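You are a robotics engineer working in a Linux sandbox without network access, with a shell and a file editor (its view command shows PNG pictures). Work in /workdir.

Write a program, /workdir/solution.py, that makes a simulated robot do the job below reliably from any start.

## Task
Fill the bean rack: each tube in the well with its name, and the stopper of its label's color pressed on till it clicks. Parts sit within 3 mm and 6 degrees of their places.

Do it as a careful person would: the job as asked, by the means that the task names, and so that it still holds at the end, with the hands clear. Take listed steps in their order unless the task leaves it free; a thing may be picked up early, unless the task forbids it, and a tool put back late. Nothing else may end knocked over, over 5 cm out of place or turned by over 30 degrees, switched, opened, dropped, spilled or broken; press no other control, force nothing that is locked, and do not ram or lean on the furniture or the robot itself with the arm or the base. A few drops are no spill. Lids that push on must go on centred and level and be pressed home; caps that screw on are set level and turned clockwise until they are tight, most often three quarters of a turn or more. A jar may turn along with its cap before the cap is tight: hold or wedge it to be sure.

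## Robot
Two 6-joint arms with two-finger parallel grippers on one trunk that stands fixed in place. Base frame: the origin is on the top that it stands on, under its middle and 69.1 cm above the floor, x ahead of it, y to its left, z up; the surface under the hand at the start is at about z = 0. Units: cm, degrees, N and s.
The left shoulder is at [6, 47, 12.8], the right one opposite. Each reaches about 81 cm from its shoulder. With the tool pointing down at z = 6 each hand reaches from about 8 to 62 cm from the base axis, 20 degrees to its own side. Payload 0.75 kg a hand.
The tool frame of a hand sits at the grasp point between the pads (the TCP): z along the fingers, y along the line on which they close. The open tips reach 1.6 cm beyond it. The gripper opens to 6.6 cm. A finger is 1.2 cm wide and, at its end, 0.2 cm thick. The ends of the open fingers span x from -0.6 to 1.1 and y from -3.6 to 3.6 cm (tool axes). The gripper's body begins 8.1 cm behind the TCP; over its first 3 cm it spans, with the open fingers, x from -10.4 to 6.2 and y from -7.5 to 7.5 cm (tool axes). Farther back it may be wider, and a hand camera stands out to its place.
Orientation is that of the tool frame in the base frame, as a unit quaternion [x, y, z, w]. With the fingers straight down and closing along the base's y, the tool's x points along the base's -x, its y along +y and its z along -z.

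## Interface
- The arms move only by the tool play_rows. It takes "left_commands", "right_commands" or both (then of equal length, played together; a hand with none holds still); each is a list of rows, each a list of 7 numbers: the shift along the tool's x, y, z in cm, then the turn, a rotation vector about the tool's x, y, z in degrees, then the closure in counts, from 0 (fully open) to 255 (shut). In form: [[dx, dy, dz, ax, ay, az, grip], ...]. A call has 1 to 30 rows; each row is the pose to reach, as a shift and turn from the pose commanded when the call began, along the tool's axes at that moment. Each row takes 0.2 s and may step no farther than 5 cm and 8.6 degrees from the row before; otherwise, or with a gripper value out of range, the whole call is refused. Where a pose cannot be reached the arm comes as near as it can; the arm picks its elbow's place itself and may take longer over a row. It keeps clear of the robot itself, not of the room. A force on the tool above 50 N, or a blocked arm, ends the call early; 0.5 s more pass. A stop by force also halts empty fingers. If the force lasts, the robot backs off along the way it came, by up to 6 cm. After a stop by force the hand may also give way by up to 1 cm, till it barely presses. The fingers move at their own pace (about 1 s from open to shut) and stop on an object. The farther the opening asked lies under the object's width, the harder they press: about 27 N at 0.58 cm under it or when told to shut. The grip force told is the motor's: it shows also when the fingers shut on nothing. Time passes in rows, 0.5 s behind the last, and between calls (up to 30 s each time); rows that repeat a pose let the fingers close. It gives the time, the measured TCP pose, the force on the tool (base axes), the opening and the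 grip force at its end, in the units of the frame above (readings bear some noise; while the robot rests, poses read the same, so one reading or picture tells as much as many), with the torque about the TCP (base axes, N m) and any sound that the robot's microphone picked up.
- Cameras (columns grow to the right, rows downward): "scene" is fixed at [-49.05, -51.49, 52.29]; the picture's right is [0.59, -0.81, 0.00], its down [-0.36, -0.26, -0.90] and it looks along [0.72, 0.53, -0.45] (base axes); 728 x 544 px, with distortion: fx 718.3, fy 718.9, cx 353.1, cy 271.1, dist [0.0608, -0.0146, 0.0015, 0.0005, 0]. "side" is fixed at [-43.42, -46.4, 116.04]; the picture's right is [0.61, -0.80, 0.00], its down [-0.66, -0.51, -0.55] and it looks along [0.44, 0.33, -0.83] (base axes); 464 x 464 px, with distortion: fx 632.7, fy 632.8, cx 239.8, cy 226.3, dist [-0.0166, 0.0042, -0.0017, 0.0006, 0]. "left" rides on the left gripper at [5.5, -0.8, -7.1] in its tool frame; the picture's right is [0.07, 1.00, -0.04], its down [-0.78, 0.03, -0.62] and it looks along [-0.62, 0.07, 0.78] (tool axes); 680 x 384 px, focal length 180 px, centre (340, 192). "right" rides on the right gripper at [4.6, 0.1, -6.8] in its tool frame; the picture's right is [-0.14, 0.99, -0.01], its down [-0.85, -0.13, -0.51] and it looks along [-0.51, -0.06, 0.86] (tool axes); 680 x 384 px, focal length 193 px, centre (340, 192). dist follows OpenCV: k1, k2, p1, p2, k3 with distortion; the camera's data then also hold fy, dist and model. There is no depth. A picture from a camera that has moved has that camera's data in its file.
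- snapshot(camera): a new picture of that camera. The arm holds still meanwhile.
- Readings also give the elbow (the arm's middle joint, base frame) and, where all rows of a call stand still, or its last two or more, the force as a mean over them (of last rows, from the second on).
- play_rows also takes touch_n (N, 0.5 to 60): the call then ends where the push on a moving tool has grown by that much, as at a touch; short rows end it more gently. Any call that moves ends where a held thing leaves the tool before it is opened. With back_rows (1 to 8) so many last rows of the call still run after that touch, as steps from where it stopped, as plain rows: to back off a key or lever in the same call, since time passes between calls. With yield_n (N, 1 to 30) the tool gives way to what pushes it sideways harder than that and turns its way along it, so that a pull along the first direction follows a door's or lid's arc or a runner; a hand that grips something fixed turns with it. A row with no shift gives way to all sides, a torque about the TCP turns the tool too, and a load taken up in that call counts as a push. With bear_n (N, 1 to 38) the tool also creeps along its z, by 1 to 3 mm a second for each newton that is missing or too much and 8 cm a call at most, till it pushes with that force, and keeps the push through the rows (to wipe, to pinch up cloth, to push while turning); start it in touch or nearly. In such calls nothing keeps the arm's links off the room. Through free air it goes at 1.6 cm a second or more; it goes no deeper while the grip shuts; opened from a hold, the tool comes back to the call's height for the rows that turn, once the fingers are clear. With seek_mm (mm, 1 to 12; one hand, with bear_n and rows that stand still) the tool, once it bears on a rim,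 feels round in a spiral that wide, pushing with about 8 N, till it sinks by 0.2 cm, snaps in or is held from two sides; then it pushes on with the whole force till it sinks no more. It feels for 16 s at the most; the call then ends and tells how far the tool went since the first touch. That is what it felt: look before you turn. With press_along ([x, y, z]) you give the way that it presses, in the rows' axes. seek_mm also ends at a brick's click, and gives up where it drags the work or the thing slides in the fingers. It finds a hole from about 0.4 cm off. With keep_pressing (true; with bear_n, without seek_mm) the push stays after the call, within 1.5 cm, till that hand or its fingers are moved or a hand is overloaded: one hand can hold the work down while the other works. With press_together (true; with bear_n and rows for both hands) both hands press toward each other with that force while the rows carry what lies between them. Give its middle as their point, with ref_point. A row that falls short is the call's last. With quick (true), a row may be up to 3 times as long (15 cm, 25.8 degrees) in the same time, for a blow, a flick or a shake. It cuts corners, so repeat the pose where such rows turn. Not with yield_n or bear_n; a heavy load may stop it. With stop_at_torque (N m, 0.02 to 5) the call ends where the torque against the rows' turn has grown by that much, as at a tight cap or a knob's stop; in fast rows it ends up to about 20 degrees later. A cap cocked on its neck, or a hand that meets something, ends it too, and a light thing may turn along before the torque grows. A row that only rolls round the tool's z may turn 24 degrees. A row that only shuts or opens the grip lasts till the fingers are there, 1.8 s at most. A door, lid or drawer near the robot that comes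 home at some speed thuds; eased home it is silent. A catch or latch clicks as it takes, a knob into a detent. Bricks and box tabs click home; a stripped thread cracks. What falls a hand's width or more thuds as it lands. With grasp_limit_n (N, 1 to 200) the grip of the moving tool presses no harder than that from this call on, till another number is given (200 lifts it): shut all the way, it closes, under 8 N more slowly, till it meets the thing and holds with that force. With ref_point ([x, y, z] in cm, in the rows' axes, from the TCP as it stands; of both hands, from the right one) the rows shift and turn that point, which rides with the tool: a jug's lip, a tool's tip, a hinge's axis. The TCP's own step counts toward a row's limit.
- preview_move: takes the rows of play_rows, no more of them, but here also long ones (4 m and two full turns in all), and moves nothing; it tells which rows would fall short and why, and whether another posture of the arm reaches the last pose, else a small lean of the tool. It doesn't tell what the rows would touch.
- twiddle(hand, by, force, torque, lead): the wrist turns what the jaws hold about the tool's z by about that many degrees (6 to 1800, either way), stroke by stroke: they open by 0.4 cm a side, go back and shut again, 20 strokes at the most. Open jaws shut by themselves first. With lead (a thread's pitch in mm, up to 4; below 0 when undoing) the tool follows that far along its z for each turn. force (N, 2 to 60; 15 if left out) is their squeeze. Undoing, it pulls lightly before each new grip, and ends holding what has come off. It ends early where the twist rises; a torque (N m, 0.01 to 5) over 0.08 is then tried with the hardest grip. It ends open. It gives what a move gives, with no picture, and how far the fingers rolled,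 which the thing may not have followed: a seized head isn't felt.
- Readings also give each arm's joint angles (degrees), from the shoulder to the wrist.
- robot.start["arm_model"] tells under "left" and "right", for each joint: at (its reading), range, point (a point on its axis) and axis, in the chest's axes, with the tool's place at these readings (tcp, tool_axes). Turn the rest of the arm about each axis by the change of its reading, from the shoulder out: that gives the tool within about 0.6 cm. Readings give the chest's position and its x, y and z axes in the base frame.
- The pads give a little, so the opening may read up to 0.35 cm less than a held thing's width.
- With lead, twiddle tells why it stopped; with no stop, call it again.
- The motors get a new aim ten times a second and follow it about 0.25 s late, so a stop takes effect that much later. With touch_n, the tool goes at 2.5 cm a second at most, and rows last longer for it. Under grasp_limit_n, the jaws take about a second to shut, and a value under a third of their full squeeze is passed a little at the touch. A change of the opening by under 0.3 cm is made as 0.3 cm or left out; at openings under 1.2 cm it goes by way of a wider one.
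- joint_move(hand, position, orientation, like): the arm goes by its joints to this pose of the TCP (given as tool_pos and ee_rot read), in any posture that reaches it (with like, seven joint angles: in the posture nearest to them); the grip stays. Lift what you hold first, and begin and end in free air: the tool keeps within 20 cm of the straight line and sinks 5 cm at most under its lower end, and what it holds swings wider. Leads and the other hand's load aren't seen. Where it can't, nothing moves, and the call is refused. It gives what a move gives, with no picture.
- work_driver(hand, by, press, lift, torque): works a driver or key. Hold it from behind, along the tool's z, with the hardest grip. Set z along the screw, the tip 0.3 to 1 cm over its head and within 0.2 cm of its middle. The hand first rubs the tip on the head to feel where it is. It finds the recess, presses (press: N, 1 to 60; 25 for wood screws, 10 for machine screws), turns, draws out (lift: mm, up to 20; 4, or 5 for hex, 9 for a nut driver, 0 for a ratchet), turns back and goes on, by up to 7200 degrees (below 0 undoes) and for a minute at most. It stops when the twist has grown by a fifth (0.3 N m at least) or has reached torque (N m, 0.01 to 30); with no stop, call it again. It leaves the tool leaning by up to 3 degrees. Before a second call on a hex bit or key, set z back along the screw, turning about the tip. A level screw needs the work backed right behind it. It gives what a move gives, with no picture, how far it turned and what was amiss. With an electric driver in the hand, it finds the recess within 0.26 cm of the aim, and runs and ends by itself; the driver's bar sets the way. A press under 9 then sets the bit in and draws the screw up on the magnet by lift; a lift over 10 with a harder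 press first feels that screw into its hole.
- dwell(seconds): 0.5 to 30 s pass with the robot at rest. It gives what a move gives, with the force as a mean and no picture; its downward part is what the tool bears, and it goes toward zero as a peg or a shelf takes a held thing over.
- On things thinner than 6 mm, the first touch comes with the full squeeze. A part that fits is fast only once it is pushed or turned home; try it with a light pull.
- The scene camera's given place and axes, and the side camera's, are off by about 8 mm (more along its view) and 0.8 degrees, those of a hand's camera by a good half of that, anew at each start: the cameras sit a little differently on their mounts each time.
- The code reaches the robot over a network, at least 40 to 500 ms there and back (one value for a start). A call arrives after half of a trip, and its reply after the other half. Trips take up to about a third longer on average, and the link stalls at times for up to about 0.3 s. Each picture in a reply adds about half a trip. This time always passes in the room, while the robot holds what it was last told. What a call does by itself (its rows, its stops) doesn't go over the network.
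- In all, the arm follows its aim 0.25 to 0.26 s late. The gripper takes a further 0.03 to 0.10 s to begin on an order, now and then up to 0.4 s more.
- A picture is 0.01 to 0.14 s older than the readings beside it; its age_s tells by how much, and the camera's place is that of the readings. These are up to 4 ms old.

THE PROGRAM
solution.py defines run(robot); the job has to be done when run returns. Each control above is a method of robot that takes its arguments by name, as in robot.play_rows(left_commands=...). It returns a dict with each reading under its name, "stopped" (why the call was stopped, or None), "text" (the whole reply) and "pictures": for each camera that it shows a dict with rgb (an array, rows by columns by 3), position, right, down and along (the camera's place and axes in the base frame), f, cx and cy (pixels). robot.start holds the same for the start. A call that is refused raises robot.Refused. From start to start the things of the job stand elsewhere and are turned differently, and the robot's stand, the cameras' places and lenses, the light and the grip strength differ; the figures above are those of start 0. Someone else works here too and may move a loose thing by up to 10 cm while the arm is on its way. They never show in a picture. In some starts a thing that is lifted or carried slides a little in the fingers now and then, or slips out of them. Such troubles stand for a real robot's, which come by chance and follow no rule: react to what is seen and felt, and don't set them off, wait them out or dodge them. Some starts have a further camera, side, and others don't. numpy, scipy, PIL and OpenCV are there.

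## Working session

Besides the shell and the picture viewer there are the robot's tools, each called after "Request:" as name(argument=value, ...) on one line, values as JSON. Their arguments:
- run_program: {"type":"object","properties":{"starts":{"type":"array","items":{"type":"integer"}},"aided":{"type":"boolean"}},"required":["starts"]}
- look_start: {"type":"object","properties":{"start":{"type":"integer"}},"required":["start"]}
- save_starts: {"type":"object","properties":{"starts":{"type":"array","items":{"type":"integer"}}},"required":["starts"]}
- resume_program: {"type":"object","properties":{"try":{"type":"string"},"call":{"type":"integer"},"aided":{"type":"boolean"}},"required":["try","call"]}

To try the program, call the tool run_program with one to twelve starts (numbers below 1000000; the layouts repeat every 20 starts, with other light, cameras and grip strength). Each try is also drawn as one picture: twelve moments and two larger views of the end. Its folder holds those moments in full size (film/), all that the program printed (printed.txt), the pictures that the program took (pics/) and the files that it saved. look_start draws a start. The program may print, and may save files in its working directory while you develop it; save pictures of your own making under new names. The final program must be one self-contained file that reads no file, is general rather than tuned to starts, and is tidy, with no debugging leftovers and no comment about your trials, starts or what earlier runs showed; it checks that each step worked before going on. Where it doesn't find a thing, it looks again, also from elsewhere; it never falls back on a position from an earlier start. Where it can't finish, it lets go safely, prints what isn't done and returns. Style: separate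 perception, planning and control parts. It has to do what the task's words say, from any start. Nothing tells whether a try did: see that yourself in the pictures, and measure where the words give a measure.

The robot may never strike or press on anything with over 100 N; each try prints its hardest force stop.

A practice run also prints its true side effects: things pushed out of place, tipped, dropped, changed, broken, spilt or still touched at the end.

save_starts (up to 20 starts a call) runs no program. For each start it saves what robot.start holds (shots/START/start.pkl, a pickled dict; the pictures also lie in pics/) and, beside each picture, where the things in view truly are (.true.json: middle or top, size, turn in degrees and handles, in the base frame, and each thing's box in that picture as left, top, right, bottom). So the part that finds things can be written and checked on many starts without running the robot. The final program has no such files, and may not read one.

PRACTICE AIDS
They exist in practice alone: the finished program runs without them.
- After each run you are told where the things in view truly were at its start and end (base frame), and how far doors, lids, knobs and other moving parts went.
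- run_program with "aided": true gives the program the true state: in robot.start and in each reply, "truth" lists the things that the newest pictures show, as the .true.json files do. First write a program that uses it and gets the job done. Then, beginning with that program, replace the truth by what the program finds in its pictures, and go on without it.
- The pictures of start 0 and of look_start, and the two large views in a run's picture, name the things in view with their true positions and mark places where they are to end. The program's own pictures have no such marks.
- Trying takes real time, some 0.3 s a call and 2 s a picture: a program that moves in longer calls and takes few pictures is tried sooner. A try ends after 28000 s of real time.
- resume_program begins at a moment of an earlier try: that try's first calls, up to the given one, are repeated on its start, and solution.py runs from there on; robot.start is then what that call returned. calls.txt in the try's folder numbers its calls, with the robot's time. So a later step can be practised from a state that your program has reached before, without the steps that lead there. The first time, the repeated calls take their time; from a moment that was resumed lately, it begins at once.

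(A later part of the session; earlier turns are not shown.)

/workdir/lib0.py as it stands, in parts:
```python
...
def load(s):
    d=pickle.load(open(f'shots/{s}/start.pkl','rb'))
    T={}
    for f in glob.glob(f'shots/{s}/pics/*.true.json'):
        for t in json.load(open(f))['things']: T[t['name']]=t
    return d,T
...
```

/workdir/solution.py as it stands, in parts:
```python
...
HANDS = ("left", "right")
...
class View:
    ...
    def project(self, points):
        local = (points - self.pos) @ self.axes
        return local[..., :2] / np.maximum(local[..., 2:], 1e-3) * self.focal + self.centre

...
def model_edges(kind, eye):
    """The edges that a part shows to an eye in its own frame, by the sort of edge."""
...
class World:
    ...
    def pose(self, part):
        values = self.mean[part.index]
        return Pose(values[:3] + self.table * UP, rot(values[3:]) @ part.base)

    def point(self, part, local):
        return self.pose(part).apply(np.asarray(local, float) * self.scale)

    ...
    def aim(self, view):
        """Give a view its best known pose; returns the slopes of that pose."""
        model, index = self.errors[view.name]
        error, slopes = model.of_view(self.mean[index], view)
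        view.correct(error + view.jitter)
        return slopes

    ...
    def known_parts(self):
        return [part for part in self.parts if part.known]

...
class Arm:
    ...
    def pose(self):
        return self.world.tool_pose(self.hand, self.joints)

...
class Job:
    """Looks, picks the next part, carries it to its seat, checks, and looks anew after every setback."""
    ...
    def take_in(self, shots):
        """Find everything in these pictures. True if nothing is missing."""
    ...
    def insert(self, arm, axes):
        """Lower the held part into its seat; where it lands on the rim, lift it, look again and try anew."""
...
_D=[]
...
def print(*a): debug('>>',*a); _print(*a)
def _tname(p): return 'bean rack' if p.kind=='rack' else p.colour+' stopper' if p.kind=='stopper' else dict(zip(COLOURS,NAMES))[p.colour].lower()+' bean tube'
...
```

Request:
run_program(starts=[0], aided=true)

```text
start 0: the program ran to its end; ended at 376 s after 263 calls; force stops 0; side effects: none; picture: runs/008_start0/film.png
truly, at the start (base frame, cm): java bean tube middle [44.7, 16.3, 4.6], turned -19.0 degrees; decaf bean tube middle [40.4, 11.3, 4.6], turned -150.0 degrees; kenya bean tube middle [28.0, -27.3, 4.6], turned 161.0 degrees; peru bean tube middle [38.9, -11.9, 4.6], turned 9.0 degrees; blue stopper middle [4.9, -30.0, 1.2], turned -89.0 degrees; yellow stopper middle [35.0, -31.1, 1.2], turned -67.0 degrees; red stopper middle [17.4, 12.4, 1.2], turned -141.0 degrees; green stopper middle [18.1, -11.5, 1.2], turned -56.0 degrees; steel pitcher middle [32.2, 23.3, 6.7], turned -127.0 degrees; bean rack middle [30.7, -5.2, 1.6], turned -103.0 degrees; coffee tin middle [55.3, -14.7, 5.0], turned 172.0 degrees; scrap tray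 middle [37.7, 41.8, 1.0], turned -126.0 degrees
truly, at the end (base frame, cm): java bean tube middle [34.0, 3.1, 5.2], turned 37.0 degrees; decaf bean tube middle [32.8, -2.5, 5.2], turned 164.0 degrees; kenya bean tube middle [31.3, -8.3, 5.2], turned -170.0 degrees; peru bean tube middle [30.1, -14.1, 5.2], turned -44.0 degrees; blue stopper middle [34.0, 3.1, 10.3], turned 89.0 degrees; yellow stopper middle [32.8, -2.5, 10.3], turned -25.0 degrees; red stopper middle [31.3, -8.3, 10.3], turned -148.0 degrees; green stopper middle [30.1, -14.1, 10.3], turned -133.0 degrees; red seal middle [24.5, 51.8, 0.9], turned 97.0 degrees; steel pitcher middle [32.2, 23.3, 6.7], turned -127.0 degrees; scrap tray middle [37.7, 41.8, 1.0], turned -126.0 degrees; cracked seal middle [44.3, 55.5, 0.9], turned 111.0 degrees; valve block middle [17.5, -73.7, 4.2], turned -112.0 degrees
The bean rack is filled.
```

```bash
cd /workdir; cat runs/008_start0/debug.txt
```

```text
   find blue stopper [0.8  0.76] (array([  5. , -29.9,   0. ]), array([0., 0., 1.]))
   find yellow stopper [0.71 0.69] (array([ 35.1, -31. ,   0.1]), array([-0.,  0.,  1.]))
   find red stopper [0.78 0.74] (array([17.5, 12.4,  0.1]), array([-0.,  0.,  1.]))
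   find green stopper [0.83 0.8 ] (array([ 18.2, -11.5,   0. ]), array([-0., -0.,  1.]))
   find blue tube [0.33 0.33] (array([44.5, 16.5, -0.1]), array([-0., -0.,  1.]))
   find yellow tube [0.54] (array([40.2, 11.5, -0.1]), array([-0., -0.,  1.]))
   find red tube [0.58] (array([ 28.4, -27.2,  -0.2]), array([ 0., -0.,  1.]))
   find green tube [0.39 0.48] (array([ 39.9, -12.2,  -0.1]), array([0., 0., 1.]))
blue tube left cost 0.5 lean 0 None t 48.8
   look 31 tube 28/56 [-0.1   0.25  0.16] tilt 0|0 missed green tube
   look 33 tube 34/56 [-0.1   0.3   0.18] tilt 0|0 missed green tube
   look 36 tube 50/56 [-0.09  0.29  0.21] tilt 0|0 
   grip -0.12 [-0.09  0.02 -0.04]
   look 39 tube 38/42 [-0.02  0.28  0.24] tilt 1|1 missed rack green tube
   look 42 rack 86/92 [0.06 0.18 0.21] tube 39/42 [-0.04  0.14  0.24] tilt 0|0 
   look 45 rack 84/90 [0.07 0.18 0.21] tube 37/42 [-0.06  0.18  0.15] tilt 0|1 
   in [-0.05 -0.06  0.18] [ 2.  -0.8  3.4]
   down [ 0.02 -0.03  0.15] [ 2.9 -3.8  7.7]
   look 53 tube 47/56 [0.02 0.15 0.24] tilt 0|0 rack 71/76 [0.08 0.19 0.21] missed green tube
yellow tube left cost 1.2 lean 10 None t 93.2
   look 55 tube 51/56 [-0.07  0.15  0.25] tilt 0|0 
   look 57 tube 50/56 [-0.07  0.18  0.26] tilt 0|0 
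   look 60 tube 50/56 [-0.07  0.19  0.26] tilt 0|0 
   grip -0.12 [ 0.01  0.11 -0.14]
   look 63 tube 42/43 [0.01 0.19 0.25] tilt 1|1 
   look 66 rack 63/63 [0.1  0.18 0.23] tube 35/43 [0.06 0.2  0.18] tilt 0|1 
   look 69 rack 48/49 [0.1  0.18 0.24] tube 31/41 [0.03 0.13 0.23] tilt 0|1 
   in [0.07 0.05 0.19] [ 0.1 -1.   2.6]
   down [0.11 0.03 0.19] [ 0.7 -1.3  5.9]
   look 81 tube 46/56 [0.   0.12 0.31] tilt 0|0 rack 66/67 [0.11 0.16 0.25] 
red tube right cost 0.2 lean 0 None t 128.1
   look 84 tube 37/56 [0.2  0.08 0.25] tilt 0|0 missed rack green stopper
   look 86 tube 40/56 [0.25 0.14 0.25] tilt 0|0 
   look 89 tube 42/56 [0.14 0.16 0.18] tilt 0|0 missed green tube
   grip -0.14 [ 0.   -0.08  0.01]
   look 92 tube 36/43 [0.19 0.24 0.08] tilt 0|0 missed green stopper
   look 95 rack 33/53 [0.19 0.17 0.19] tube 28/44 [0.18 0.14 0.22] tilt 2|1 
   look 98 rack 33/42 [0.2  0.17 0.16] tube 31/43 [0.19 0.02 0.28] tilt 1|2 
   in [ 0.16 -0.06  0.06] [1.2 1.4 3.2]
   down [ 0.14 -0.05  0.39] [ 2.4  1.3 10.6]
   look 106 tube 30/56 [0.11 0.12 0.27] tilt 0|0 rack 85/95 [0.26 0.14 0.15] 
green tube right cost 0.6 lean 0 None t 160.9
   look 108 tube 13/56 [0.51 0.01 0.12] tilt 0|0 
   look 110 tube 42/56 [0.24 0.01 0.12] tilt 0|0 
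   look 113 tube 46/56 [0.26 0.01 0.14] tilt 0|0 
   grip -0.1 [-0.2   0.09 -0.25]
   look 116 tube 33/42 [0.23 0.02 0.24] tilt 0|1 
   look 119 rack 31/40 [0.25 0.15 0.16] tube 35/42 [0.07 0.08 0.19] tilt 1|0 
   slide? (31, 42) (32, 42) [-0.03 -0.03  0.01]
   look 122 rack 52/59 [0.23 0.15 0.16] tube 31/42 [0.08 0.09 0.26] tilt 0|1 
   in [-0.   -0.03 -0.06] [1.  0.5 2.9]
   down [ 0.02 -0.03  0.27] [ 0.3 -0.1  7.4]
   look 130 tube 31/56 [0.08 0.07 0.26] tilt 0|0 rack 94/101 [0.17 0.17 0.16] 
blue stopper right cost 1.5 lean -15 None t 191.2
   look 132 stopper 32/32 [0.25 0.19 0.03] tilt 0|0 
   look 134 stopper 32/32 [0.08 0.28 0.03] tilt 0|0 
   look 137 stopper 32/32 [0.06 0.29 0.02] tilt 0|0 
   grip -0.18 [ 0.1  -0.05  0.  ]
   look 140 stopper 26/26 [ 0.13  0.26 -0.06] tilt 0|0 
   look 143 rack 51/54 [0.18 0.17 0.14] stopper 26/26 [0.19 0.13 0.11] tilt 1|0 
   look 147 rack 45/50 [0.18 0.17 0.14] stopper 26/27 [0.22 0.14 0.14] tilt 0|1 
   in [ 0.02 -0.01  0.08] [1.9 1.5 3.8]
   ! snap None
   press 6 [ 0.07  0.03 -0.14] [-2.64 -5.17  7.52]
   look 158 stopper 29/32 [0.18 0.16 0.11] tilt 1|0 
yellow stopper right cost 0.3 lean 0 None t 228.9
   look 160 stopper 32/32 [0.31 0.12 0.08] tilt 0|0 
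   look 162 stopper 30/32 [0.18 0.11 0.09] tilt 0|0 
   look 165 stopper 30/32 [0.18 0.11 0.09] tilt 0|0 
   grip -0.21 [ 0.09  0.16 -0.01]
   look 168 stopper 22/22 [0.16 0.16 0.11] tilt 1|1 
   look 171 rack 40/48 [0.19 0.19 0.13] stopper 20/24 [0.11 0.14 0.21] tilt 1|1 
   look 174 rack 37/42 [0.19 0.2  0.13] stopper 25/25 [0.06 0.16 0.15] tilt 0|1 
   in [-0.    0.06  0.13] [5.4 6.1 5.7]
   press 6 [-0.02 -0.02 -0.02] [2.08 2.51 9.04]
   ! snap None
   press 12 [ 0.02 -0.05 -0.11] [-2.81 -5.77 11.74]
   look 184 stopper 28/32 [0.07 0.12 0.15] tilt 0|0 
red stopper right cost 0.9 lean 20 None t 263.8
   look 186 stopper 31/32 [0.15 0.13 0.06] tilt 0|0 
   look 188 stopper 30/30 [0.2  0.22 0.07] tilt 0|0 
   look 191 stopper 23/26 [0.18 0.21 0.08] tilt 0|0 
   grip -0.19 [ 0.18 -0.08 -0.17]
   look 194 stopper 13/13 [0.14 0.27 0.06] tilt 0|1 
   look 197 rack 53/53 [0.16 0.17 0.15] stopper 14/14 [0.09 0.25 0.14] tilt 0|0 
   look 200 rack 40/41 [0.17 0.18 0.15] stopper 15/15 [0.12 0.18 0.12] tilt 1|0 
   in [-0.06 -0.01  0.09] [1.4 1.6 3.6]
   ! snap None
   press 6 [ 0.03  0.07 -0.21] [ 0.27 -0.56  8.29]
   look 209 stopper 32/32 [0.09 0.09 0.16] tilt 0|0 
green stopper right cost 0.6 lean 0 None t 294.6
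   look 211 stopper 30/32 [0.23 0.15 0.06] tilt 0|0 
   look 213 stopper 22/32 [0.19 0.16 0.06] tilt 0|0 missed rack
   look 216 stopper 22/32 [0.17 0.17 0.06] tilt 0|0 
   grip -0.19 [-0.02 -0.02  0.06]
   look 219 stopper 21/21 [ 0.11  0.19 -0.05] tilt 0|0 
   look 222 rack 57/63 [0.2  0.18 0.15] stopper 20/22 [0.07 0.16 0.12] tilt 1|0 
   look 225 rack 54/61 [0.2  0.19 0.15] stopper 22/23 [0.07 0.17 0.05] tilt 0|0 
   in [0.04 0.   0.05] [0.7 0.5 4.3]
   ! snap None
   press 6 [ 0.02 -0.01 -0.13] [ 1.86  3.54 11.67]
   look 234 stopper 29/32 [0.1  0.19 0.17] tilt 1|0 
   find blue tube [0.55 0.5 ] (array([34.2,  3.2,  0.7]), array([-0.,  0.,  1.]))
   find yellow tube [0.64 0.56] (array([32.9, -2.4,  0.7]), array([0., 0., 1.]))
   find red tube [0.47 0.41] (array([31.5, -8.2,  0.7]), array([ 0., -0.,  1.]))
   find green tube [0.51 0.45] (array([ 30.2, -13.9,   0.7]), array([ 0., -0.,  1.]))
   find blue stopper [0.82 0.74] (array([34.1,  3.2,  9.1]), array([-0., -0.,  1.]))
   find yellow stopper [0.72 0.67] (array([32.9, -2.4,  9.1]), array([-0.,  0.,  1.]))
   find red stopper [0.78 0.7 ] (array([31.4, -8.2,  9.1]), array([-0., -0.,  1.]))
   find green stopper [0.81 0.73] (array([ 30.2, -13.9,   9.1]), array([-0., -0.,  1.]))
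>> The bean rack is filled.
real 308 cpu 33
```

View /workdir/runs/008_start0/film.png

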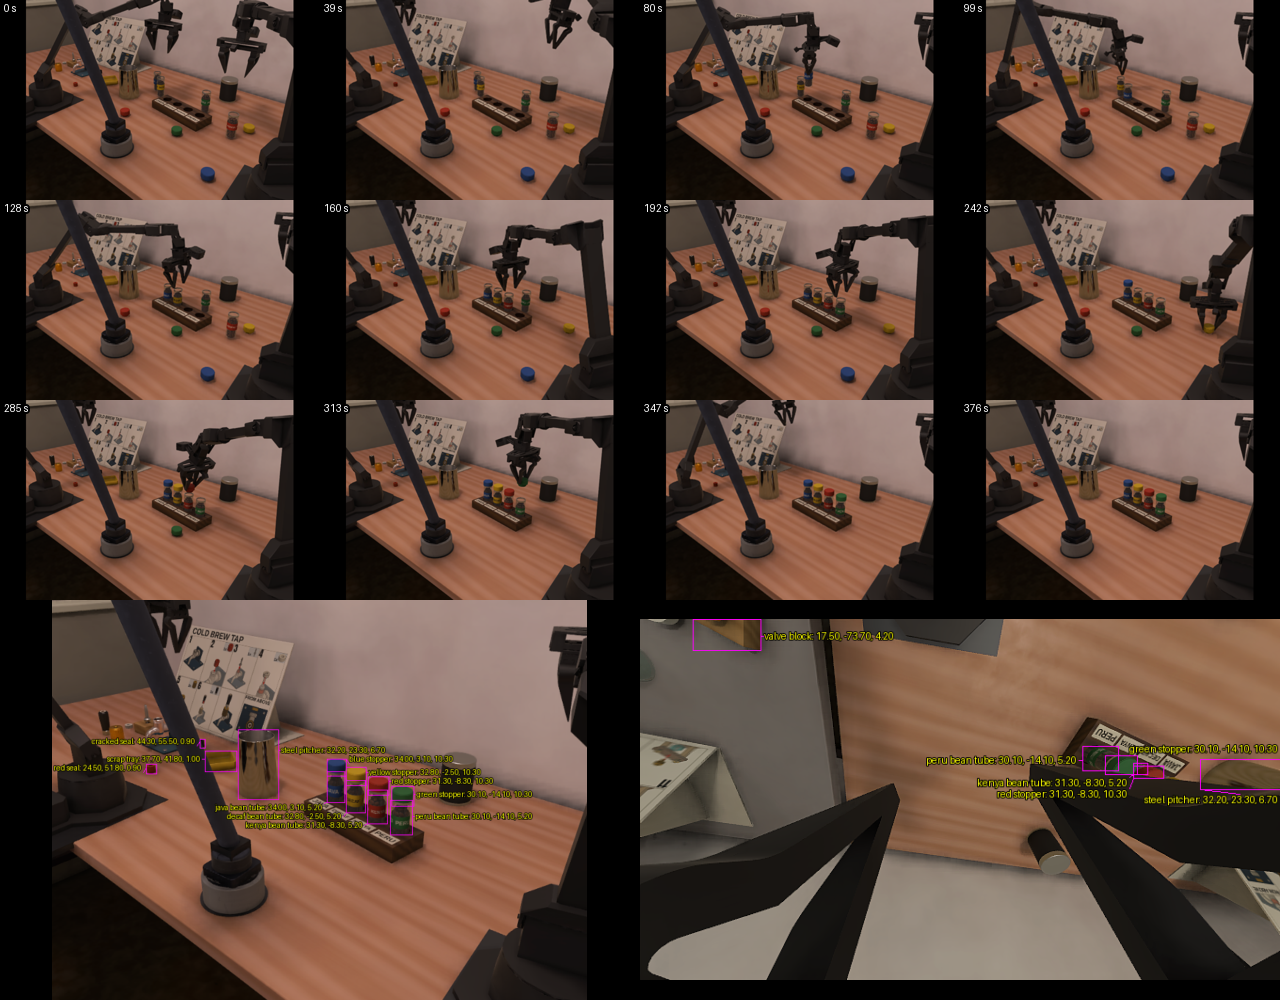

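Request:
run_program(starts=[1,2,3,4,5,6], aided=true)

```text
start 1: the program ran to its end; ended at 1268 s after 524 calls; force stops 0; side effects: none; picture: runs/009_start1/film.png
truly, at the start (base frame, cm): peru bean tube middle [29.6, -29.1, 4.1], turned -157.0 degrees; kenya bean tube middle [37.3, 22.1, 4.1], turned 113.0 degrees; decaf bean tube middle [46.8, -18.2, 4.1], turned -76.0 degrees; java bean tube middle [42.4, 8.1, 4.1], turned -119.0 degrees; green stopper middle [30.7, 19.3, 1.0], turned 121.0 degrees; red stopper middle [26.4, -20.4, 1.0], turned -108.0 degrees; yellow stopper middle [6.6, 15.0, 1.0], turned 34.0 degrees; blue stopper middle [19.0, -5.8, 1.0], turned 86.0 degrees; dish soap middle [44.1, -5.7, 11.1], turned 39.0 degrees; bean rack middle [29.0, -1.6, 1.4], turned -95.0 degrees; scrap tray middle [34.3, 41.1, 0.9], turned -50.0 degrees
truly, at the end (base frame, cm): peru bean tube middle [29.6, -29.1, 4.1], turned -157.0 degrees; kenya bean tube middle [37.3, 22.1, 4.1], turned 113.0 degrees; decaf bean tube middle [46.8, -18.2, 4.1], turned -76.0 degrees; java bean tube middle [42.4, 8.1, 4.1], turned -119.0 degrees; green stopper middle [30.7, 19.3, 1.0], turned 121.0 degrees; red stopper middle [26.4, -20.4, 1.0], turned -108.0 degrees; yellow stopper middle [6.6, 15.0, 1.0], turned 34.0 degrees; blue stopper middle [19.0, -5.8, 1.0], turned 86.0 degrees; dish soap middle [44.1, -5.7, 11.1], turned 39.0 degrees; bean rack middle [29.0, -1.6, 1.4], turned -95.0 degrees; scrap tray middle [34.3, 41.1, 0.9], turned -50.0 degrees; drip nozzle middle [29.0, -67.5, 2.8], turned 117.0 degrees; valve block middle [29.0, -67.5, 1.0], turned -63.0 degrees
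Looking again, as the blue tube is not where it was.
Looking again, as the blue tube is not where it was.
Looking again, as the blue tube is not where it was.
Looking again, as the blue tube is not where it was.
Looking again, as the blue tube is not where it was.
Looking again, as the blue tube is not where it was.
Looking again, as the blue tube is not where it was.
Looking again, as the blue tube is not where it was.
Looking again, as the blue tube is not where it was.
Looking again, as the blue tube is not where it was.
Looking again, as the blue tube is not where it was.
Looking again, as the blue tube is not where it was.
Looking again, as the blue tube is not where it was.
Looking again, as the blue tube is not where it was.
Looking again, as the blue tube is not where it was.
Looking again, as the blue tube is not where it was.
Not done: blue tube, yellow tube, red tube, green tube, blue stopper, yellow stopper, red stopper, green stopper

start 2: the program ran to its end; ended at 2305 s after 846 calls; force stops 0; side effects: none; picture: runs/009_start2/film.png
truly, at the start (base frame, cm): kenya bean tube middle [50.2, -9.3, 3.5], turned 13.0 degrees; java bean tube middle [36.4, -0.7, 3.5], turned -106.0 degrees; decaf bean tube middle [23.2, 31.3, 3.5], turned -158.0 degrees; peru bean tube middle [8.4, -2.4, 3.5], turned -87.0 degrees; red stopper middle [31.5, -32.2, 0.5], turned -53.0 degrees; blue stopper middle [15.4, 16.5, 0.5], turned 136.0 degrees; yellow stopper middle [21.4, -22.8, 0.5], turned -144.0 degrees; green stopper middle [13.1, -8.4, 0.5], turned 89.0 degrees; dish soap middle [57.3, -22.2, 10.7], turned 172.0 degrees; bean rack middle [26.6, -1.3, 0.9], turned -90.0 degrees; white pail middle [44.8, 21.6, 7.2], turned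 -82.0 degrees; coffee tin middle [60.3, 3.6, 4.4], turned -41.0 degrees; scrap tray middle [32.0, 42.8, 0.6], turned -63.0 degrees
truly, at the end (base frame, cm): kenya bean tube middle [50.2, -9.3, 3.5], turned 13.0 degrees; java bean tube middle [14.0, 1.2, 3.5], turned -159.0 degrees; decaf bean tube middle [23.2, 31.3, 3.5], turned -158.0 degrees; peru bean tube middle [8.4, -2.4, 3.5], turned -87.0 degrees; red stopper middle [31.5, -32.2, 0.5], turned -53.0 degrees; blue stopper middle [15.4, 16.5, 0.5], turned 136.0 degrees; yellow stopper middle [21.4, -22.8, 0.5], turned -144.0 degrees; green stopper middle [13.1, -8.4, 0.5], turned 89.0 degrees; scrap tray middle [32.0, 42.8, 0.6], turned -63.0 degrees; red seal middle [20.0, 51.5, 0.4], turned 77.0 degrees; white pail middle [44.8, 21.6, 7.2], turned -82.0 degrees; cracked seal middle [35.8, 57.9, 0.4], turned 55.0 degrees; tap leaflet middle [47.7, 64.4, 12.5], turned -84.0 degrees; dish soap middle [57.3, -22.2, 10.7], turned 172.0 degrees; drip nozzle middle [25.4, -67.5, 2.9], turned 123.0 degrees; valve block middle [25.4, -67.5, 1.2], turned -57.0 degrees
Looking again, as the blue tube does not go into the rack.
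Looking again, as the yellow tube is not where it was.
Looking again, as the rack was not found.
Looking again, as the rack was not found.
Looking again, as the rack was not found.
Looking again, as the rack was not found.
Looking again, as the rack was not found.
Looking again, as the rack was not found.
Looking again, as the rack was not found.
Looking again, as the rack was not found.
Looking again, as the rack was not found.
Looking again, as the rack was not found.
Looking again, as the rack was not found.
Looking again, as the rack was not found.
Looking again, as the rack was not found.
Looking again, as the rack was not found.
Not done: blue tube, yellow tube, red tube, green tube, blue stopper, yellow stopper, red stopper, green stopper

start 3: the program ran to its end; ended at 841 s after 547 calls; force stops 0; side effects: none; picture: runs/009_start3/film.png
truly, at the start (base frame, cm): java bean tube middle [32.0, -6.6, 4.1], turned -140.0 degrees; peru bean tube middle [6.7, -16.8, 4.1], turned 44.0 degrees; kenya bean tube middle [37.1, -24.3, 4.1], turned -166.0 degrees; decaf bean tube middle [18.4, 17.2, 4.1], turned 0.0 degrees; blue stopper middle [49.9, 17.0, 1.0], turned -56.0 degrees; green stopper middle [29.1, 17.0, 1.0], turned -117.0 degrees; red stopper middle [41.3, -7.2, 1.0], turned 120.0 degrees; yellow stopper middle [37.2, -16.7, 1.0], turned -25.0 degrees; coffee tin middle [46.2, 3.9, 4.9], turned 6.0 degrees; bean rack middle [22.6, -4.3, 1.4], turned -96.0 degrees; scrap tray middle [27.8, 37.7, 1.0], turned -51.0 degrees; cracked seal middle [33.2, 45.7, 0.8], turned 66.0 degrees; red seal middle [25.9, 49.6, 0.8], turned 137.0 degrees
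truly, at the end (base frame, cm): java bean tube middle [24.9, 4.4, 4.7], turned -116.0 degrees; peru bean tube middle [24.3, -1.5, 4.7], turned 24.0 degrees; kenya bean tube middle [23.7, -7.4, 4.7], turned -137.0 degrees; decaf bean tube middle [23.1, -13.2, 4.7], turned 29.0 degrees; blue stopper middle [24.9, 4.4, 9.4], turned -135.0 degrees; green stopper middle [24.3, -1.5, 9.4], turned 166.0 degrees; red stopper middle [23.7, -7.4, 9.4], turned -73.0 degrees; yellow stopper middle [23.1, -13.2, 9.4], turned 8.0 degrees; scrap tray middle [27.8, 37.7, 1.0], turned -51.0 degrees; cracked seal middle [33.2, 45.7, 0.8], turned 66.0 degrees; red seal middle [25.9, 49.6, 0.8], turned 137.0 degrees; tap leaflet middle [54.9, 60.8, 13.7], turned -115.0 degrees
Looking again, as the blue tube does not go into the rack.
Looking again, as the blue tube does not go into the rack.
The bean rack is filled.

start 4: the program ran to its end; ended at 463 s after 332 calls; force stops 0; side effects: none; picture: runs/009_start4/film.png
truly, at the start (base frame, cm): decaf bean tube middle [33.1, -19.6, 3.7], turned 17.0 degrees; java bean tube middle [20.8, 34.9, 3.7], turned 63.0 degrees; peru bean tube middle [40.0, 9.8, 3.7], turned -108.0 degrees; kenya bean tube middle [17.2, 20.3, 3.7], turned 74.0 degrees; yellow stopper middle [37.8, -14.5, 0.4], turned 112.0 degrees; blue stopper middle [17.5, -5.7, 0.4], turned 83.0 degrees; green stopper middle [16.6, 13.1, 0.4], turned 129.0 degrees; red stopper middle [28.4, 23.6, 0.4], turned 15.0 degrees; bean rack middle [30.2, 4.4, 0.8], turned -85.0 degrees; coffee tin middle [56.7, 4.5, 4.2], turned 140.0 degrees; scrap tray middle [32.0, 44.4, 0.2], turned -43.0 degrees
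truly, at the end (base frame, cm): decaf bean tube middle [30.7, 13.1, 4.3], turned 8.0 degrees; java bean tube middle [31.3, 7.4, 4.3], turned 15.0 degrees; peru bean tube middle [31.8, 1.6, 4.3], turned -180.0 degrees; kenya bean tube middle [32.3, -4.0, 4.3], turned 78.0 degrees; yellow stopper middle [30.7, 13.1, 9.2], turned 105.0 degrees; blue stopper middle [31.3, 7.4, 9.2], turned 73.0 degrees; green stopper middle [31.8, 1.6, 9.2], turned 119.0 degrees; red stopper middle [32.3, -4.0, 9.2], turned 14.0 degrees; scrap tray middle [32.0, 44.4, 0.2], turned -43.0 degrees; red seal middle [26.6, 54.3, 0.1], turned 58.0 degrees; cracked seal middle [33.1, 61.4, 0.1], turned 148.0 degrees; drip nozzle middle [21.0, -65.1, -2.1], turned 54.0 degrees; tap leaflet middle [51.8, 66.3, 13.1], turned -101.0 degrees; valve block middle [21.0, -65.1, -3.9], turned -126.0 degrees
Looking again, as the green stopper is not where it was.
The bean rack is filled.

start 5: the program ran to its end; ended at 1456 s after 749 calls; force stops 0; side effects: none; picture: runs/009_start5/film.png
truly, at the start (base frame, cm): decaf bean tube middle [25.9, 15.6, 3.9], turned -15.0 degrees; java bean tube middle [51.6, -6.2, 3.9], turned -62.0 degrees; kenya bean tube middle [34.1, -19.3, 3.9], turned -52.0 degrees; peru bean tube middle [57.2, -28.7, 3.9], turned 68.0 degrees; yellow stopper middle [41.7, -19.2, 0.4], turned -110.0 degrees; blue stopper middle [52.1, 23.2, 0.4], turned 53.0 degrees; red stopper middle [19.3, -1.3, 0.4], turned 50.0 degrees; green stopper middle [28.2, 8.6, 0.4], turned -151.0 degrees; steel pitcher middle [18.8, -28.1, 5.8], turned -108.0 degrees; bean rack middle [39.7, 1.5, 0.8], turned -76.0 degrees; white pail middle [46.3, -46.3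, 6.9], turned -159.0 degrees; scrap tray middle [32.2, 40.3, 0.2], turned -39.0 degrees
truly, at the end (base frame, cm): decaf bean tube middle [38.9, 10.5, 4.5], turned -35.0 degrees; java bean tube middle [40.3, 4.7, 4.5], turned -46.0 degrees; kenya bean tube middle [41.8, -1.0, 4.5], turned -14.0 degrees; peru bean tube middle [43.2, -6.8, 4.5], turned 157.0 degrees; yellow stopper middle [11.7, 16.0, 1.0], turned 40.0 degrees; blue stopper middle [40.3, 4.7, 9.7], turned -1.0 degrees; red stopper middle [41.8, -1.0, 9.7], turned 58.0 degrees; green stopper middle [43.2, -6.8, 9.7], turned -81.0 degrees; steel pitcher middle [18.8, -28.1, 5.8], turned -108.0 degrees; white pail middle [46.3, -46.3, 6.9], turned -159.0 degrees; bean rack middle [39.7, 1.5, 0.8], turned -76.0 degrees; scrap tray middle [32.2, 40.3, 0.2], turned -39.0 degrees; drip nozzle middle [52.8, -66.9, 6.9], turned 111.0 degrees; slotted board middle [27.6, -76.2, 4.5], turned -85.0 degrees; valve block middle [52.8, -66.9, 5.2], turned -69.0 degrees
Looking again, as the yellow stopper is not where it was.
Looking again, as the yellow stopper is not where it was.
Looking again, as the yellow stopper is not where it was.
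Looking again, as the yellow stopper is not where it was.
Looking again, as the yellow stopper is not where it was.
Looking again, as the yellow stopper is not where it was.
Looking again, as the yellow stopper is not where it was.
Looking again, as the yellow stopper is not where it was.
Looking again, as the yellow stopper is not where it was.
Looking again, as the yellow stopper is not where it was.
Looking again, as the yellow stopper is not where it was.
Looking again, as the yellow stopper is not where it was.
Looking again, as the yellow stopper is not where it was.
Looking again, as the yellow stopper is not where it was.
Looking again, as the yellow stopper is not where it was.
Looking again, as the yellow stopper is not where it was.
Not done: yellow stopper

start 6: the program ran to its end; ended at 436 s after 301 calls; force stops 0; side effects: none; picture: runs/009_start6/film.png
truly, at the start (base frame, cm): peru bean tube middle [43.5, -1.0, 3.8], turned -33.0 degrees; decaf bean tube middle [25.4, 25.0, 3.8], turned 175.0 degrees; java bean tube middle [28.5, -16.0, 3.8], turned 60.0 degrees; kenya bean tube middle [0.8, 29.2, 3.8], turned 107.0 degrees; green stopper middle [16.1, 6.3, 0.4], turned -153.0 degrees; yellow stopper middle [18.1, -10.7, 0.4], turned 59.0 degrees; blue stopper middle [44.8, -11.3, 0.4], turned -149.0 degrees; red stopper middle [46.0, 24.9, 0.4], turned -110.0 degrees; bean rack middle [30.5, 8.7, 0.9], turned -88.0 degrees; coffee tin middle [54.8, 35.9, 4.2], turned -2.0 degrees
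truly, at the end (base frame, cm): peru bean tube middle [31.6, 17.1, 4.5], turned -60.0 degrees; decaf bean tube middle [31.8, 11.5, 4.5], turned 139.0 degrees; java bean tube middle [31.9, 6.0, 4.5], turned 71.0 degrees; kenya bean tube middle [32.1, 0.3, 4.5], turned 137.0 degrees; green stopper middle [31.6, 17.1, 9.6], turned -172.0 degrees; yellow stopper middle [31.8, 11.5, 9.6], turned 53.0 degrees; blue stopper middle [31.9, 6.0, 9.6], turned -113.0 degrees; red stopper middle [32.1, 0.3, 9.6], turned -81.0 degrees; scrap tray middle [28.1, 50.1, 0.4], turned -136.0 degrees; drip nozzle middle [36.0, -59.4, 4.4], turned 108.0 degrees; valve block middle [36.0, -59.4, 2.7], turned -72.0 degrees; red seal middle [26.1, 61.3, 0.1], turned 113.0 degrees; cracked seal middle [35.7, 60.6, 0.1], turned 115.0 degrees; slotted board middle [17.5, -66.6, 2.0], turned -85.0 degrees; coffee tin middle [54.8, 35.9, 4.2], turned -2.0 degrees; white drip cone middle [40.9, -66.5, 2.3], turned 59.0 degrees
The bean rack is filled.
```

```bash
cd /workdir; tail -qn1 runs/009_start*/debug.txt; head -24 runs/009_start1/debug.txt; echo; head -50 runs/009_start2/debug.txt; du -sh runs; df -h . | tail -1
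```

```text
real 1079 cpu 329
real 2080 cpu 787
real 758 cpu 68
real 431 cpu 50
real 1133 cpu 201
real 408 cpu 55
   find blue stopper [0.81 0.78] (array([19.2, -5.7,  0.1]), array([0., 0., 1.]))
   find yellow stopper [0.67 0.66] (array([ 7. , 15.1,  0.2]), array([0., 0., 1.]))
   find red stopper [0.81 0.78] (array([ 26.6, -20.2,   0.1]), array([-0.,  0.,  1.]))
   find green stopper [0.85 0.83] (array([31. , 19.2,  0.2]), array([-0.,  0.,  1.]))
   find blue tube [0.17 0.16 0.08 0.07 0.07 0.06] (array([43.5,  8.3, -0.3]), array([-0., -0.,  1.]))
   find yellow tube [0.39 0.32 0.22 0.2 ] (array([ 48.4, -18.4,  -0.1]), array([-0.01,  0.  ,  1.  ]))
   find red tube [0.27] (array([38.3, 21.8, -0.2]), array([-0., -0.,  1.]))
   find green tube [0.18 0.11 0.16 0.   0.   0.   0.01 0.1  0.12] (array([ 29.9, -28.8,  -0.1]), array([-0., -0.,  1.]))
   find blue tube [0.25 0.18 0.14 0.15 0.09 0.1 ] (array([44.1,  8.2, -0.2]), array([-0.01,  0.  ,  1.  ]))
   find yellow tube [0.32 0.32 0.32] (array([ 48.3, -18.4,  -0.3]), array([-0.01,  0.  ,  1.  ]))
   find red tube [0.27 0.26] (array([38.3, 22.4, -0.2]), array([ 0., -0.,  1.]))
   find green tube [0.32 0.12] (array([ 30.7, -28.7,  -0.4]), array([-0., -0.,  1.]))
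   find blue stopper [0.36 0.39 0.36 0.39 0.37 0.39] (array([20.5, -5. ,  2. ]), array([ 0.,  0., -1.]))
   find yellow stopper [0.25 0.23 0.25 0.23 0.18 0.15 0.13 0.15] (array([ 7. , 15.4, -0.3]), array([0., 0., 1.]))
   find red stopper [0.46 0.48 0.46 0.46 0.46 0.46 0.46 0.46 0.46 0.46 0.46 0.46] (array([ 27.7, -20. ,   2.1]), array([ 0., -0., -1.]))
   find green stopper [0.31 0.29 0.35 0.35] (array([32.2, 19.8,  2. ]), array([-0., -0., -1.]))
blue tube left cost 1.1 lean 20 None t 132.1
   look 59 tube 0/0 [ 1.57  0.08 -0.06] tilt 1|0 missed rack blue tube yellow tube
>> Looking again, as the blue tube is not where it was.
   find blue tube [0.38 0.38 0.38 0.38] (array([43.7,  8.3, -0.1]), array([-0., -0.,  1.]))
   find yellow tube [0.52] (array([ 48. , -18.2,  -0.1]), array([-0.,  0.,  1.]))
   find red tube [0.42 0.42] (array([38.3, 22.4, -0.1]), array([-0., -0.,  1.]))
   find green tube [0.45] (array([ 30.4, -28.8,  -0.1]), array([-0., -0.,  1.]))
   find blue stopper [0.5  0.46 0.46 0.5  0.46 0.5  0.46 0.5 ] (array([19.9, -5.2,  2.4]), array([ 0., -0., -1.]))

   find blue stopper [0.8  0.78] (array([15.6, 16.7, -0.6]), array([-0.,  0.,  1.]))
   find yellow stopper [0.7  0.68] (array([ 21.9, -22.5,  -0.6]), array([-0., -0.,  1.]))
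   find red stopper [0.78 0.75] (array([ 32.1, -31.9,  -0.5]), array([ 0., -0.,  1.]))
   find green stopper [0.84 0.82] (array([13.5, -8.3, -0.6]), array([-0.,  0.,  1.]))
   find blue tube [0.29 0.29] (array([36.5,  0. , -0.1]), array([ 0., -0.,  1.]))
   find yellow tube [0.36] (array([23.1, 31.6, -0. ]), array([0., 0., 1.]))
   find red tube [0.25] (array([50.2, -8.3, -0.1]), array([ 0., -0.,  1.]))
   find green tube [0.27 0.25 0.25 0.27] (array([ 8.7, -1.9, -0.1]), array([-0.,  0.,  1.]))
blue tube left cost 0.3 lean 10 None t 55.7
   look 31 tube 49/56 [0.05 0.81 0.11] tilt 0|0 
   look 33 tube 48/56 [0.02 0.82 0.09] tilt 0|0 
   look 36 tube 51/56 [0.03 0.81 0.09] tilt 0|0 
   grip -0.1 [-0.18  0.05 -0.48]
   look 39 tube 40/41 [-0.01  0.72  0.07] tilt 1|1 
   look 42 rack 65/67 [0.13 0.72 0.13] tube 38/41 [0.06 0.69 0.03] tilt 0|1 
   look 46 rack 52/52 [0.12 0.72 0.1 ] tube 40/41 [0.01 0.74 0.03] tilt 0|0 
   in [-0.06 -0.02  0.67] [ 0.8 -4.3 12. ]
   look 56 rack 51/51 [0.11 0.72 0.09] tube 40/42 [0.02 0.78 0.06] tilt 0|0 
   in [ 0.05 -0.09  0.73] [-0.9 -0.4 12.4]
   look 63 rack 50/50 [0.11 0.72 0.09] tube 39/41 [0.02 0.74 0.02] tilt 1|1 
   in [ 0.06 -0.1   0.78] [ 0.2 -0.9  3.1]
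   look 69 rack 51/51 [0.1  0.72 0.08] tube 39/41 [0.05 0.7  0.  ] tilt 0|0 
   in [ 0.05 -0.14  0.94] [-0.6 -2.3 14.3]
   look 76 rack 49/49 [0.11 0.71 0.08] tube 41/43 [0.01 0.73 0.02] tilt 1|1 
   in [-0.06 -0.23  0.75] [ 0.8 -3.9 12.4]
   look 86 rack 51/51 [0.11 0.7  0.08] tube 41/42 [0.04 0.71 0.03] tilt 1|1 
   in [-0.05 -0.12  0.92] [ 1.9 -3.2  8.2]
>> Looking again, as the blue tube does not go into the rack.
   find yellow tube [0.13 0.25] (array([23.2, 23.3, -0.3]), array([-0.,  0.,  1.]))
   find red tube [0.07 0.44 0.43] (array([ 50.1, -14. ,  -0.4]), array([0., 0., 1.]))
   find green tube [0.1  0.42 0.42 0.42 0.36] (array([ 8.9, -7.9, -0.3]), array([0., 0., 1.]))
   find blue stopper [0.17 0.17 0.56 0.54 0.56 0.54] (array([15.6, 10.8, -0.3]), array([-0.,  0.,  1.]))
   find yellow stopper [0.11 0.1  0.49 0.47 0.49 0.47 0.49 0.47 0.49 0.47 0.49 0.47] (array([ 21.7, -27.8,  -0.3]), array([-0.,  0.,  1.]))
   find red stopper [0.21 0.2  0.53 0.43 0.53 0.43 0.53 0.43 0.53 0.43 0.44 0.43] (array([ 31.7, -37.1,  -0.2]), array([-0., -0.,  1.]))
   find green stopper [0.12 0.11 0.62 0.58 0.62 0.59 0.62 0.59] (array([ 13.4, -13.7,  -0.3]), array([-0.,  0.,  1.]))
   look 108 tube 42/43 [0.05 0.78 0.29] tilt 0|0 
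   look 114 tube 49/56 [0.12 0.79 0.31] tilt 0|0 missed yellow stopper red stopper green stopper
yellow tube left cost 1.7 lean 20 None t 223.6
   look 117 tube 0/0 [ 0.03 -5.9   0.29] tilt 0|0 missed yellow tube red tube yellow stopper red stopper
>> Looking again, as the yellow tube is not where it was.
>> Looking again, as the rack was not found.
>> Looking again, as the rack was not found.
>> Looking again, as the rack was not found.
>> Looking again, as the rack was not found.
>> Looking again, as the rack was not found.
>> Looking again, as the rack was not found.
>> Looking again, as the rack was not found.
>> Looking again, as the rack was not found.
>> Looking again, as the rack was not found.
>> Looking again, as the rack was not found.
844M	runs
/dev/vda        252G  2.4G   79G   3% /
```

```bash
cd /workdir && sed -n 44,100p src/c2_find.py; cat exp/t_map.py
```

```text
        local = level_grid(np.linspace(-12, 12, 9), [-3.5, -2, 1, 4], RACK_HEIGHT).reshape(-1, 3)
        points = self.world.point(self.rack, local)
        way = points.mean(axis=0) - view.pos
        return self.world.visible(view, points, but=self.rack).mean(), view.focal[0] / norm(way) * abs(unit(way)[2]) ** 0.5

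    def lock(self, view, reach):
        """Pull a view, and the rack, onto where the rack shows near its expected place. True if its edges then fit."""
        world = self.world
        world.aim(view)
        level, (pos, axes) = world.table + RACK_HEIGHT * world.scale[2], world.pose(self.rack)
        score, x, y, yaw, scale = spot_rack(view, level, pos[:2], (reach, reach),
                                            math.atan2(axes[1, 0], axes[0, 0]) + np.radians([-7, -3.5, 0, 3.5, 7]),
                                            world.scale[0] * np.array([0.9, 0.95, 1, 1.05, 1.1]))
        if score < 0.45:
            return False
        local = np.array([[-9, CARD_ACROSS, RACK_HEIGHT], [9, CARD_ACROSS, RACK_HEIGHT]]).repeat(2, axis=0)
        uv = view.project([x, y, level] + (local * [scale, scale, 0]) @ rot([0, 0, yaw]).T)
        world.solve([view], [Marks(view, self.rack, "spot", local, uv, np.tile(np.eye(2), (2, 1)), 2.0, 4)], slack=100)
        found, cov = world.fit([view], [self.rack], (0.5, 0.35, 0.2, 0.1))
        met, expected = world.support(found, self.rack)
        if met < max(35, 0.55 * expected):
            world.undo([view])
            return False
        world.commit(cov)
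        return True

    def spots(self, views):
        """Places where a view seems to show the rack: clear ones as they turn up, then the others."""
        world, doubtful = self.world, []
        for view in views:
            world.aim(view)
            score, x, y, yaw, _ = spot_rack(view, world.table + RACK_HEIGHT * world.scale[2], (32, 0), (26, 34),
                                            np.radians(np.arange(0, 360, 7.5)), [world.scale[0]], cell=0.75)
            if score > 0.7:
                yield view, x, y, yaw
            elif score > 0.45:
                doubtful.append((score, (view, x, y, yaw)))
        yield from (spot for _, spot in sorted(doubtful, key=lambda entry: -entry[0]))

    def find(self, views):
        """The well of each name, once the rack is found by its edges and its cards; else None."""
        world = self.world
        before = world.prior.copy(), world.cov.copy()
        for first, x, y, yaw in self.spots(views):
            world.put(self.rack, Pose(np.array([x, y, world.table]), rot([0, 0, yaw])), [4, 4, 0.01, 0.001, 0.001, 0.1])
            if self.lock(first, 2):
                locked = collections.Counter([first.name])
                for view in sorted(views, key=lambda v: -self.share(v)[0] ** 3 * self.share(v)[1]):
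                    if locked[view.name] < (3 if view.name in HANDS else 1) and self.share(view)[0] > 0.5:
                        locked[view.name] += self.lock(view, 4 if locked[view.name] else 9)
                names, margin = best_order(np.array([self.read_card(views, along) for along in WELL_ALONG]))
                if margin > 0.35:
                    return {name: well for well, name in enumerate(names)}
            world.prior, world.cov = before[0].copy(), before[1].copy()
            world.undo(views)
        self.rack.known = False
        return None
import sys,time; sys.path.insert(0,'/workdir')
from lib0 import *
from c2_find import *
NM=dict(zip(COLOURS,NAMES))
nm=lambda p:'bean rack' if p.kind=='rack' else p.colour+' stopper' if p.kind=='stopper' else NM[p.colour].lower()+' bean tube'
def build(d,side=True,step=2):
    log=loadrun(d); st=log[0][2]; T={t['name']:t for t in st['truth']}; shots=[]
    for n,k,r in log:
        if 'left_opening' in r: last=r
        for c,p in r.get('pictures',{}).items():
            if c in HANDS and last[c+'_opening']<6: continue
            if c not in HANDS and (sum(s[0]==c for s in shots)>=1 or n=='start' or (c=='side' and not side)): continue
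            shots.append((c,p,last))
    shots=[s for s in shots if s[0] not in HANDS]+[s for s in shots if s[0] in HANDS][4::step]
    K={c:Kinematics(st['arm_model'][c],np.array([0,0,12.8])) for c in HANDS}
    w=World({c:ArmError(K[c]) if c in HANDS else FixedError for c in st['pictures']})
    t=time.time(); eyes=Eyes(w,K)
    for h in HANDS: eyes.calibrate(h,[s for s in shots if s[0]==h])
    views=[eyes.view(*s) for s in shots]
    t1=time.time(); ok=RackFinder(w).find(views); t2=time.time(); F=PartFinder(w)
    for group in (w.stoppers,w.tubes):
        for p in group.values(): F.find(views,p)
        w.forget_certainty(); f,cov=w.fit(views,w.known_parts()); w.commit(cov)
    t3=time.time(); C=Clutter(w,[(K[h].shoulder,16) for h in HANDS]+[(np.zeros(3),7)]); C.carve(views); t4=time.time()
    print(d,ok,np.diff([t,t1,t2,t3,t4]).round(1))
    print('  err',np.array([w.pose(p)[0][:2]-T[nm(p)]['centre'][:2] for p in w.parts]).T.round(2).tolist())
    return w,views,T,C
def hmap(C,T):
    im=cv2.applyColorMap(np.clip(C.heights*9,0,255).astype(np.uint8),cv2.COLORMAP_JET)[...,::-1]; im=cv2.resize(im,None,fx=3,fy=3,interpolation=0).copy()
    for n,t in T.items():
        c=t['centre']; cv2.circle(im,(int((c[1]+64.5)*3),int((c[0]+14.5)*3)),int(t['size'][1]*1.5),(255,255,255),1)
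    return im
if __name__=='__main__':
  ims=[]
  for s in (0,25,1,2,4,6):
    w,views,T,C=build(f'runs/004_start{s}',False); ims.append(hmap(C,T))
    if s==0:
        o=[]
        for v in (views[0],views[8]):
            i=v.sharp.copy(); i[v.clear==0]//=np.uint8([1,2,2])
            for uv in v.project(np.linspace([0,0,0],[-15,0,60],13)): cv2.circle(i,np.clip(uv,-999,9999).astype(int),2,(0,255,0))
            o.append(cv2.resize(i,None,fx=.7,fy=.7))
  save('tmp/g.png',grid([grid(ims,3),grid(o,2)],1)[:990])
```

```bash
cd /workdir && export OPENBLAS_NUM_THREADS=1 && cat > exp/sv.py <<'P'
import sys,time; sys.path.insert(0,'/workdir')
from lib0 import *
import solution as S
from solution import *
from builtins import print
class Lazy(dict):
    def __missing__(s,k):
        if k=='rgb': return cv2.imread(s['file'])[...,::-1].copy()
        raise KeyError(k)
def lazyrun(d):
    log=pickle.load(open(d+'/log.pkl','rb')); fs={}
    for f in sorted(glob.glob(d+'/pics/*.png'),key=lambda f:int(f.split('/')[-1].split('_')[0])): fs.setdefault(f.split('_')[-1][:-4],[]).append(f)
    shots=[]
    for i,(n,k,r) in enumerate(log):
        if 'left_opening' in r: last=r
        for c,p in list((r.get('pictures') or {}).items()):
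            if not fs.get(c): return log,shots
            p=r['pictures'][c]=Lazy(p); p['file']=fs[c].pop(0); p['i']=i; p['truth']=r.get('truth') or []
            if n!='start': shots.append((c,p,last))
    return log,shots
def surveys(shots):
    out=[];cur=[]
    for k,s in enumerate(shots):
        if s[0] in HANDS:
            if s[2][s[0]+'_tool_pos'][2]>27: cur.append(s)
            else: cur=[]
        elif cur:
            fx=[s]+[x for x in shots[k+1:k+2] if x[0] not in HANDS]
            out.append(fx+cur); cur=[]
    return out
def truth(sv): return {t['name']:t for s in sv for t in s[1]['truth']}
class R0:
    Refused=ValueError
    def __init__(s,st): s.start=st
def errs(w,T):
    E={str(p):w.point(p,[0,0,p.height/2])-T[S._tname(p)]['centre'] for p in w.known_parts() if S._tname(p) in T}
    return E
def flush(): print('\n'.join(S._D)); S._D.clear()
def draw(w,v,found=(),sc=1):
    im=cv2.resize(v.sharp,None,fx=sc,fy=sc,interpolation=cv2.INTER_CUBIC); w.aim(v)
    for p in w.known_parts():
        pos,axes=w.pose(p)
        for sort,(l,d) in model_edges(p.kind,(v.pos-pos)@axes/w.scale).items():
            for uv in v.project(w.point(p,l)):
                u=np.clip((uv+.5)*sc-.5,-99,9999).round().astype(int)
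                if 0<=u[0]<im.shape[1] and 0<=u[1]<im.shape[0]: im[u[1],u[0]]=(0,255,255)
    for m in found:
        if m.view is v:
            for uv in m.uv:
                u=((uv+.5)*sc-.5).round().astype(int); im[u[1]:u[1]+2,u[0]:u[0]+2]=(255,0,255)
    return im
P
cat > tmp/d1.py <<'P'
import sys; sys.path.insert(0,'/workdir/exp')
from sv import *
for d in sys.argv[1:]:
    log,shots=lazyrun('runs/'+d); sv=surveys(shots)[0]; T=truth(sv); j=Job(R0(log[0][2])); w=j.world
    print(d,len(sv),T['bean rack']['size'],T['bean rack']['foot_top_z'],T['java bean tube']['size'],T['blue stopper']['size'])
    up=j.tracker.update
    def u(views):
        global V; V=views
        print('pre',w.mean[:3]); r=up(views); print('post',w.mean[:3],[str(p) for p in r[1]]); print(np.array(list(errs(w,T).values())).T); return r
    j.tracker.update=u; j.take_in(sv); S._D.clear()
    for h in w.errors: print(h,(w.mean[w.errors[h][1]]/w.errors[h][0].SPREAD).round(1))
P
timeout 300 python tmp/d1.py 009_start1 009_start2 009_start3
```

```text
009_start1 14 [24.2, 8.7, 3.1] [-0.1, 3.0] [3.4, 3.4, 8.5] [3.8, 3.8, 2.3]
pre [0.27 0.96 0.96]
post [-0.04  0.97  0.92] []
[[ 0.39  0.41  0.5   0.29  0.54]
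 [ 0.14  0.22  0.03  0.14  0.06]
 [ 0.04 -0.06 -0.04 -0.05 -0.03]]
pre [-0.04  0.97  0.92]
post [-0.4   0.97  0.96] []
[[ 0.83  1.64  1.43  0.82  0.75  0.86  0.96]
 [ 0.06 -0.21 -0.12  0.09 -0.02 -0.02  0.09]
 [-0.27 -0.36 -0.41 -0.37 -0.36 -0.38 -0.35]]
scene [-1.4 -0.  -0.4 -0.4 -0.5 -0.1]
side [-1.4  0.5  1.5 -0.  -0.4 -0.5]
left [-1.4 -0.2  0.8  0.3 -0.3 -0.6  1.2  0.1 -0.1 -0.3 -0.4  0.8  0.5 -0.   0.  -0.1 -0.1 -0.1 -1.  -1.1 -0.1]
right [-0.1  0.6 -1.2 -0.1 -0.4 -0.6 -1.3 -0.1  0.7  0.5  0.1 -0.2 -0.   0.4 -0.   0.6 -0.4 -0.   1.9  0.1 -0. ]
009_start2 14 [25.9, 9.3, 3.0] [-0.6, 2.4] [3.6, 3.6, 8.2] [4.0, 4.0, 2.2]
pre [-0.54  1.03  0.93]
post [0.01 1.02 0.89] []
[[0.12 0.06 0.31 0.19 0.24]
 [0.63 0.38 0.88 1.1  0.59]
 [0.53 0.51 0.49 0.6  0.52]]
pre [0.01 1.02 0.89]
post [-0.3   1.02  0.94] []
[[ 0.09  0.04 -0.16  0.02  0.25  0.02  0.3   0.21  0.21]
 [ 0.75  0.79  0.41  0.98  0.51  0.51  0.94  1.11  0.7 ]
 [ 0.3   0.25  0.27  0.2   0.24  0.24  0.23  0.32  0.26]]
scene [ 0.2 -3.2  0.2  1.2  0.2  0.4]
side [ 1.2  1.3 -0.8 -0.1  0.2  0.3]
left [ 0.1  1.   0.2 -0.  -0.1  0.5 -0.9 -0.4  0.3  0.5  0.4 -0.3  0.5  0.1  0.1 -0.6  0.3 -0.1 -0.9 -0.5  0. ]
right [-0.3 -1.2  0.3 -0.2  0.2 -0.4 -0.8 -0.   0.2  0.3  0.3 -0.3 -0.1  0.2 -0.  -0.4 -0.1  0.   0.5 -1.4 -0. ]
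009_start3 14 [24.5, 8.8, 3.1] [-0.1, 3.0] [3.4, 3.4, 8.5] [3.8, 3.8, 2.3]
pre [0.08 0.98 0.94]
post [-0.39  0.98  0.98] []
[[-0.39  0.33  0.55  0.56 -0.13]
 [ 0.14  0.31  0.13  0.14  0.26]
 [-0.21 -0.24 -0.33 -0.26 -0.27]]
pre [-0.39  0.98  0.98]
post [-0.24  0.98  0.96] []
[[-0.38  0.67 -0.29  0.65 -0.84  0.33  0.5   0.54 -0.17]
 [ 0.16 -0.03  0.53  0.04 -0.02  0.26  0.07  0.05  0.38]
 [-0.1   0.06  0.08 -0.2   0.   -0.14 -0.21 -0.15 -0.12]]
scene [-1.3 -0.6  0.1 -0.2 -0.6 -0.8]
side [-0.9 -0.2  0.5  0.  -0.4 -1.1]
left [-1.9  1.6  0.7  1.6 -2.1  0.1 -0.2  0.8 -0.1  0.1 -1.   0.   1.5  0.1  0.1  0.8 -0.5 -0.4 -0.6 -0.8 -0. ]
right [ 2.5 -0.4 -0.9  0.6  0.6 -0.4 -0.9 -0.5  0.2  1.   0.3 -0.5 -0.3  0.3  0.1 -0.1 -0.9 -0.2 -0.1  0.  -0.1]
```

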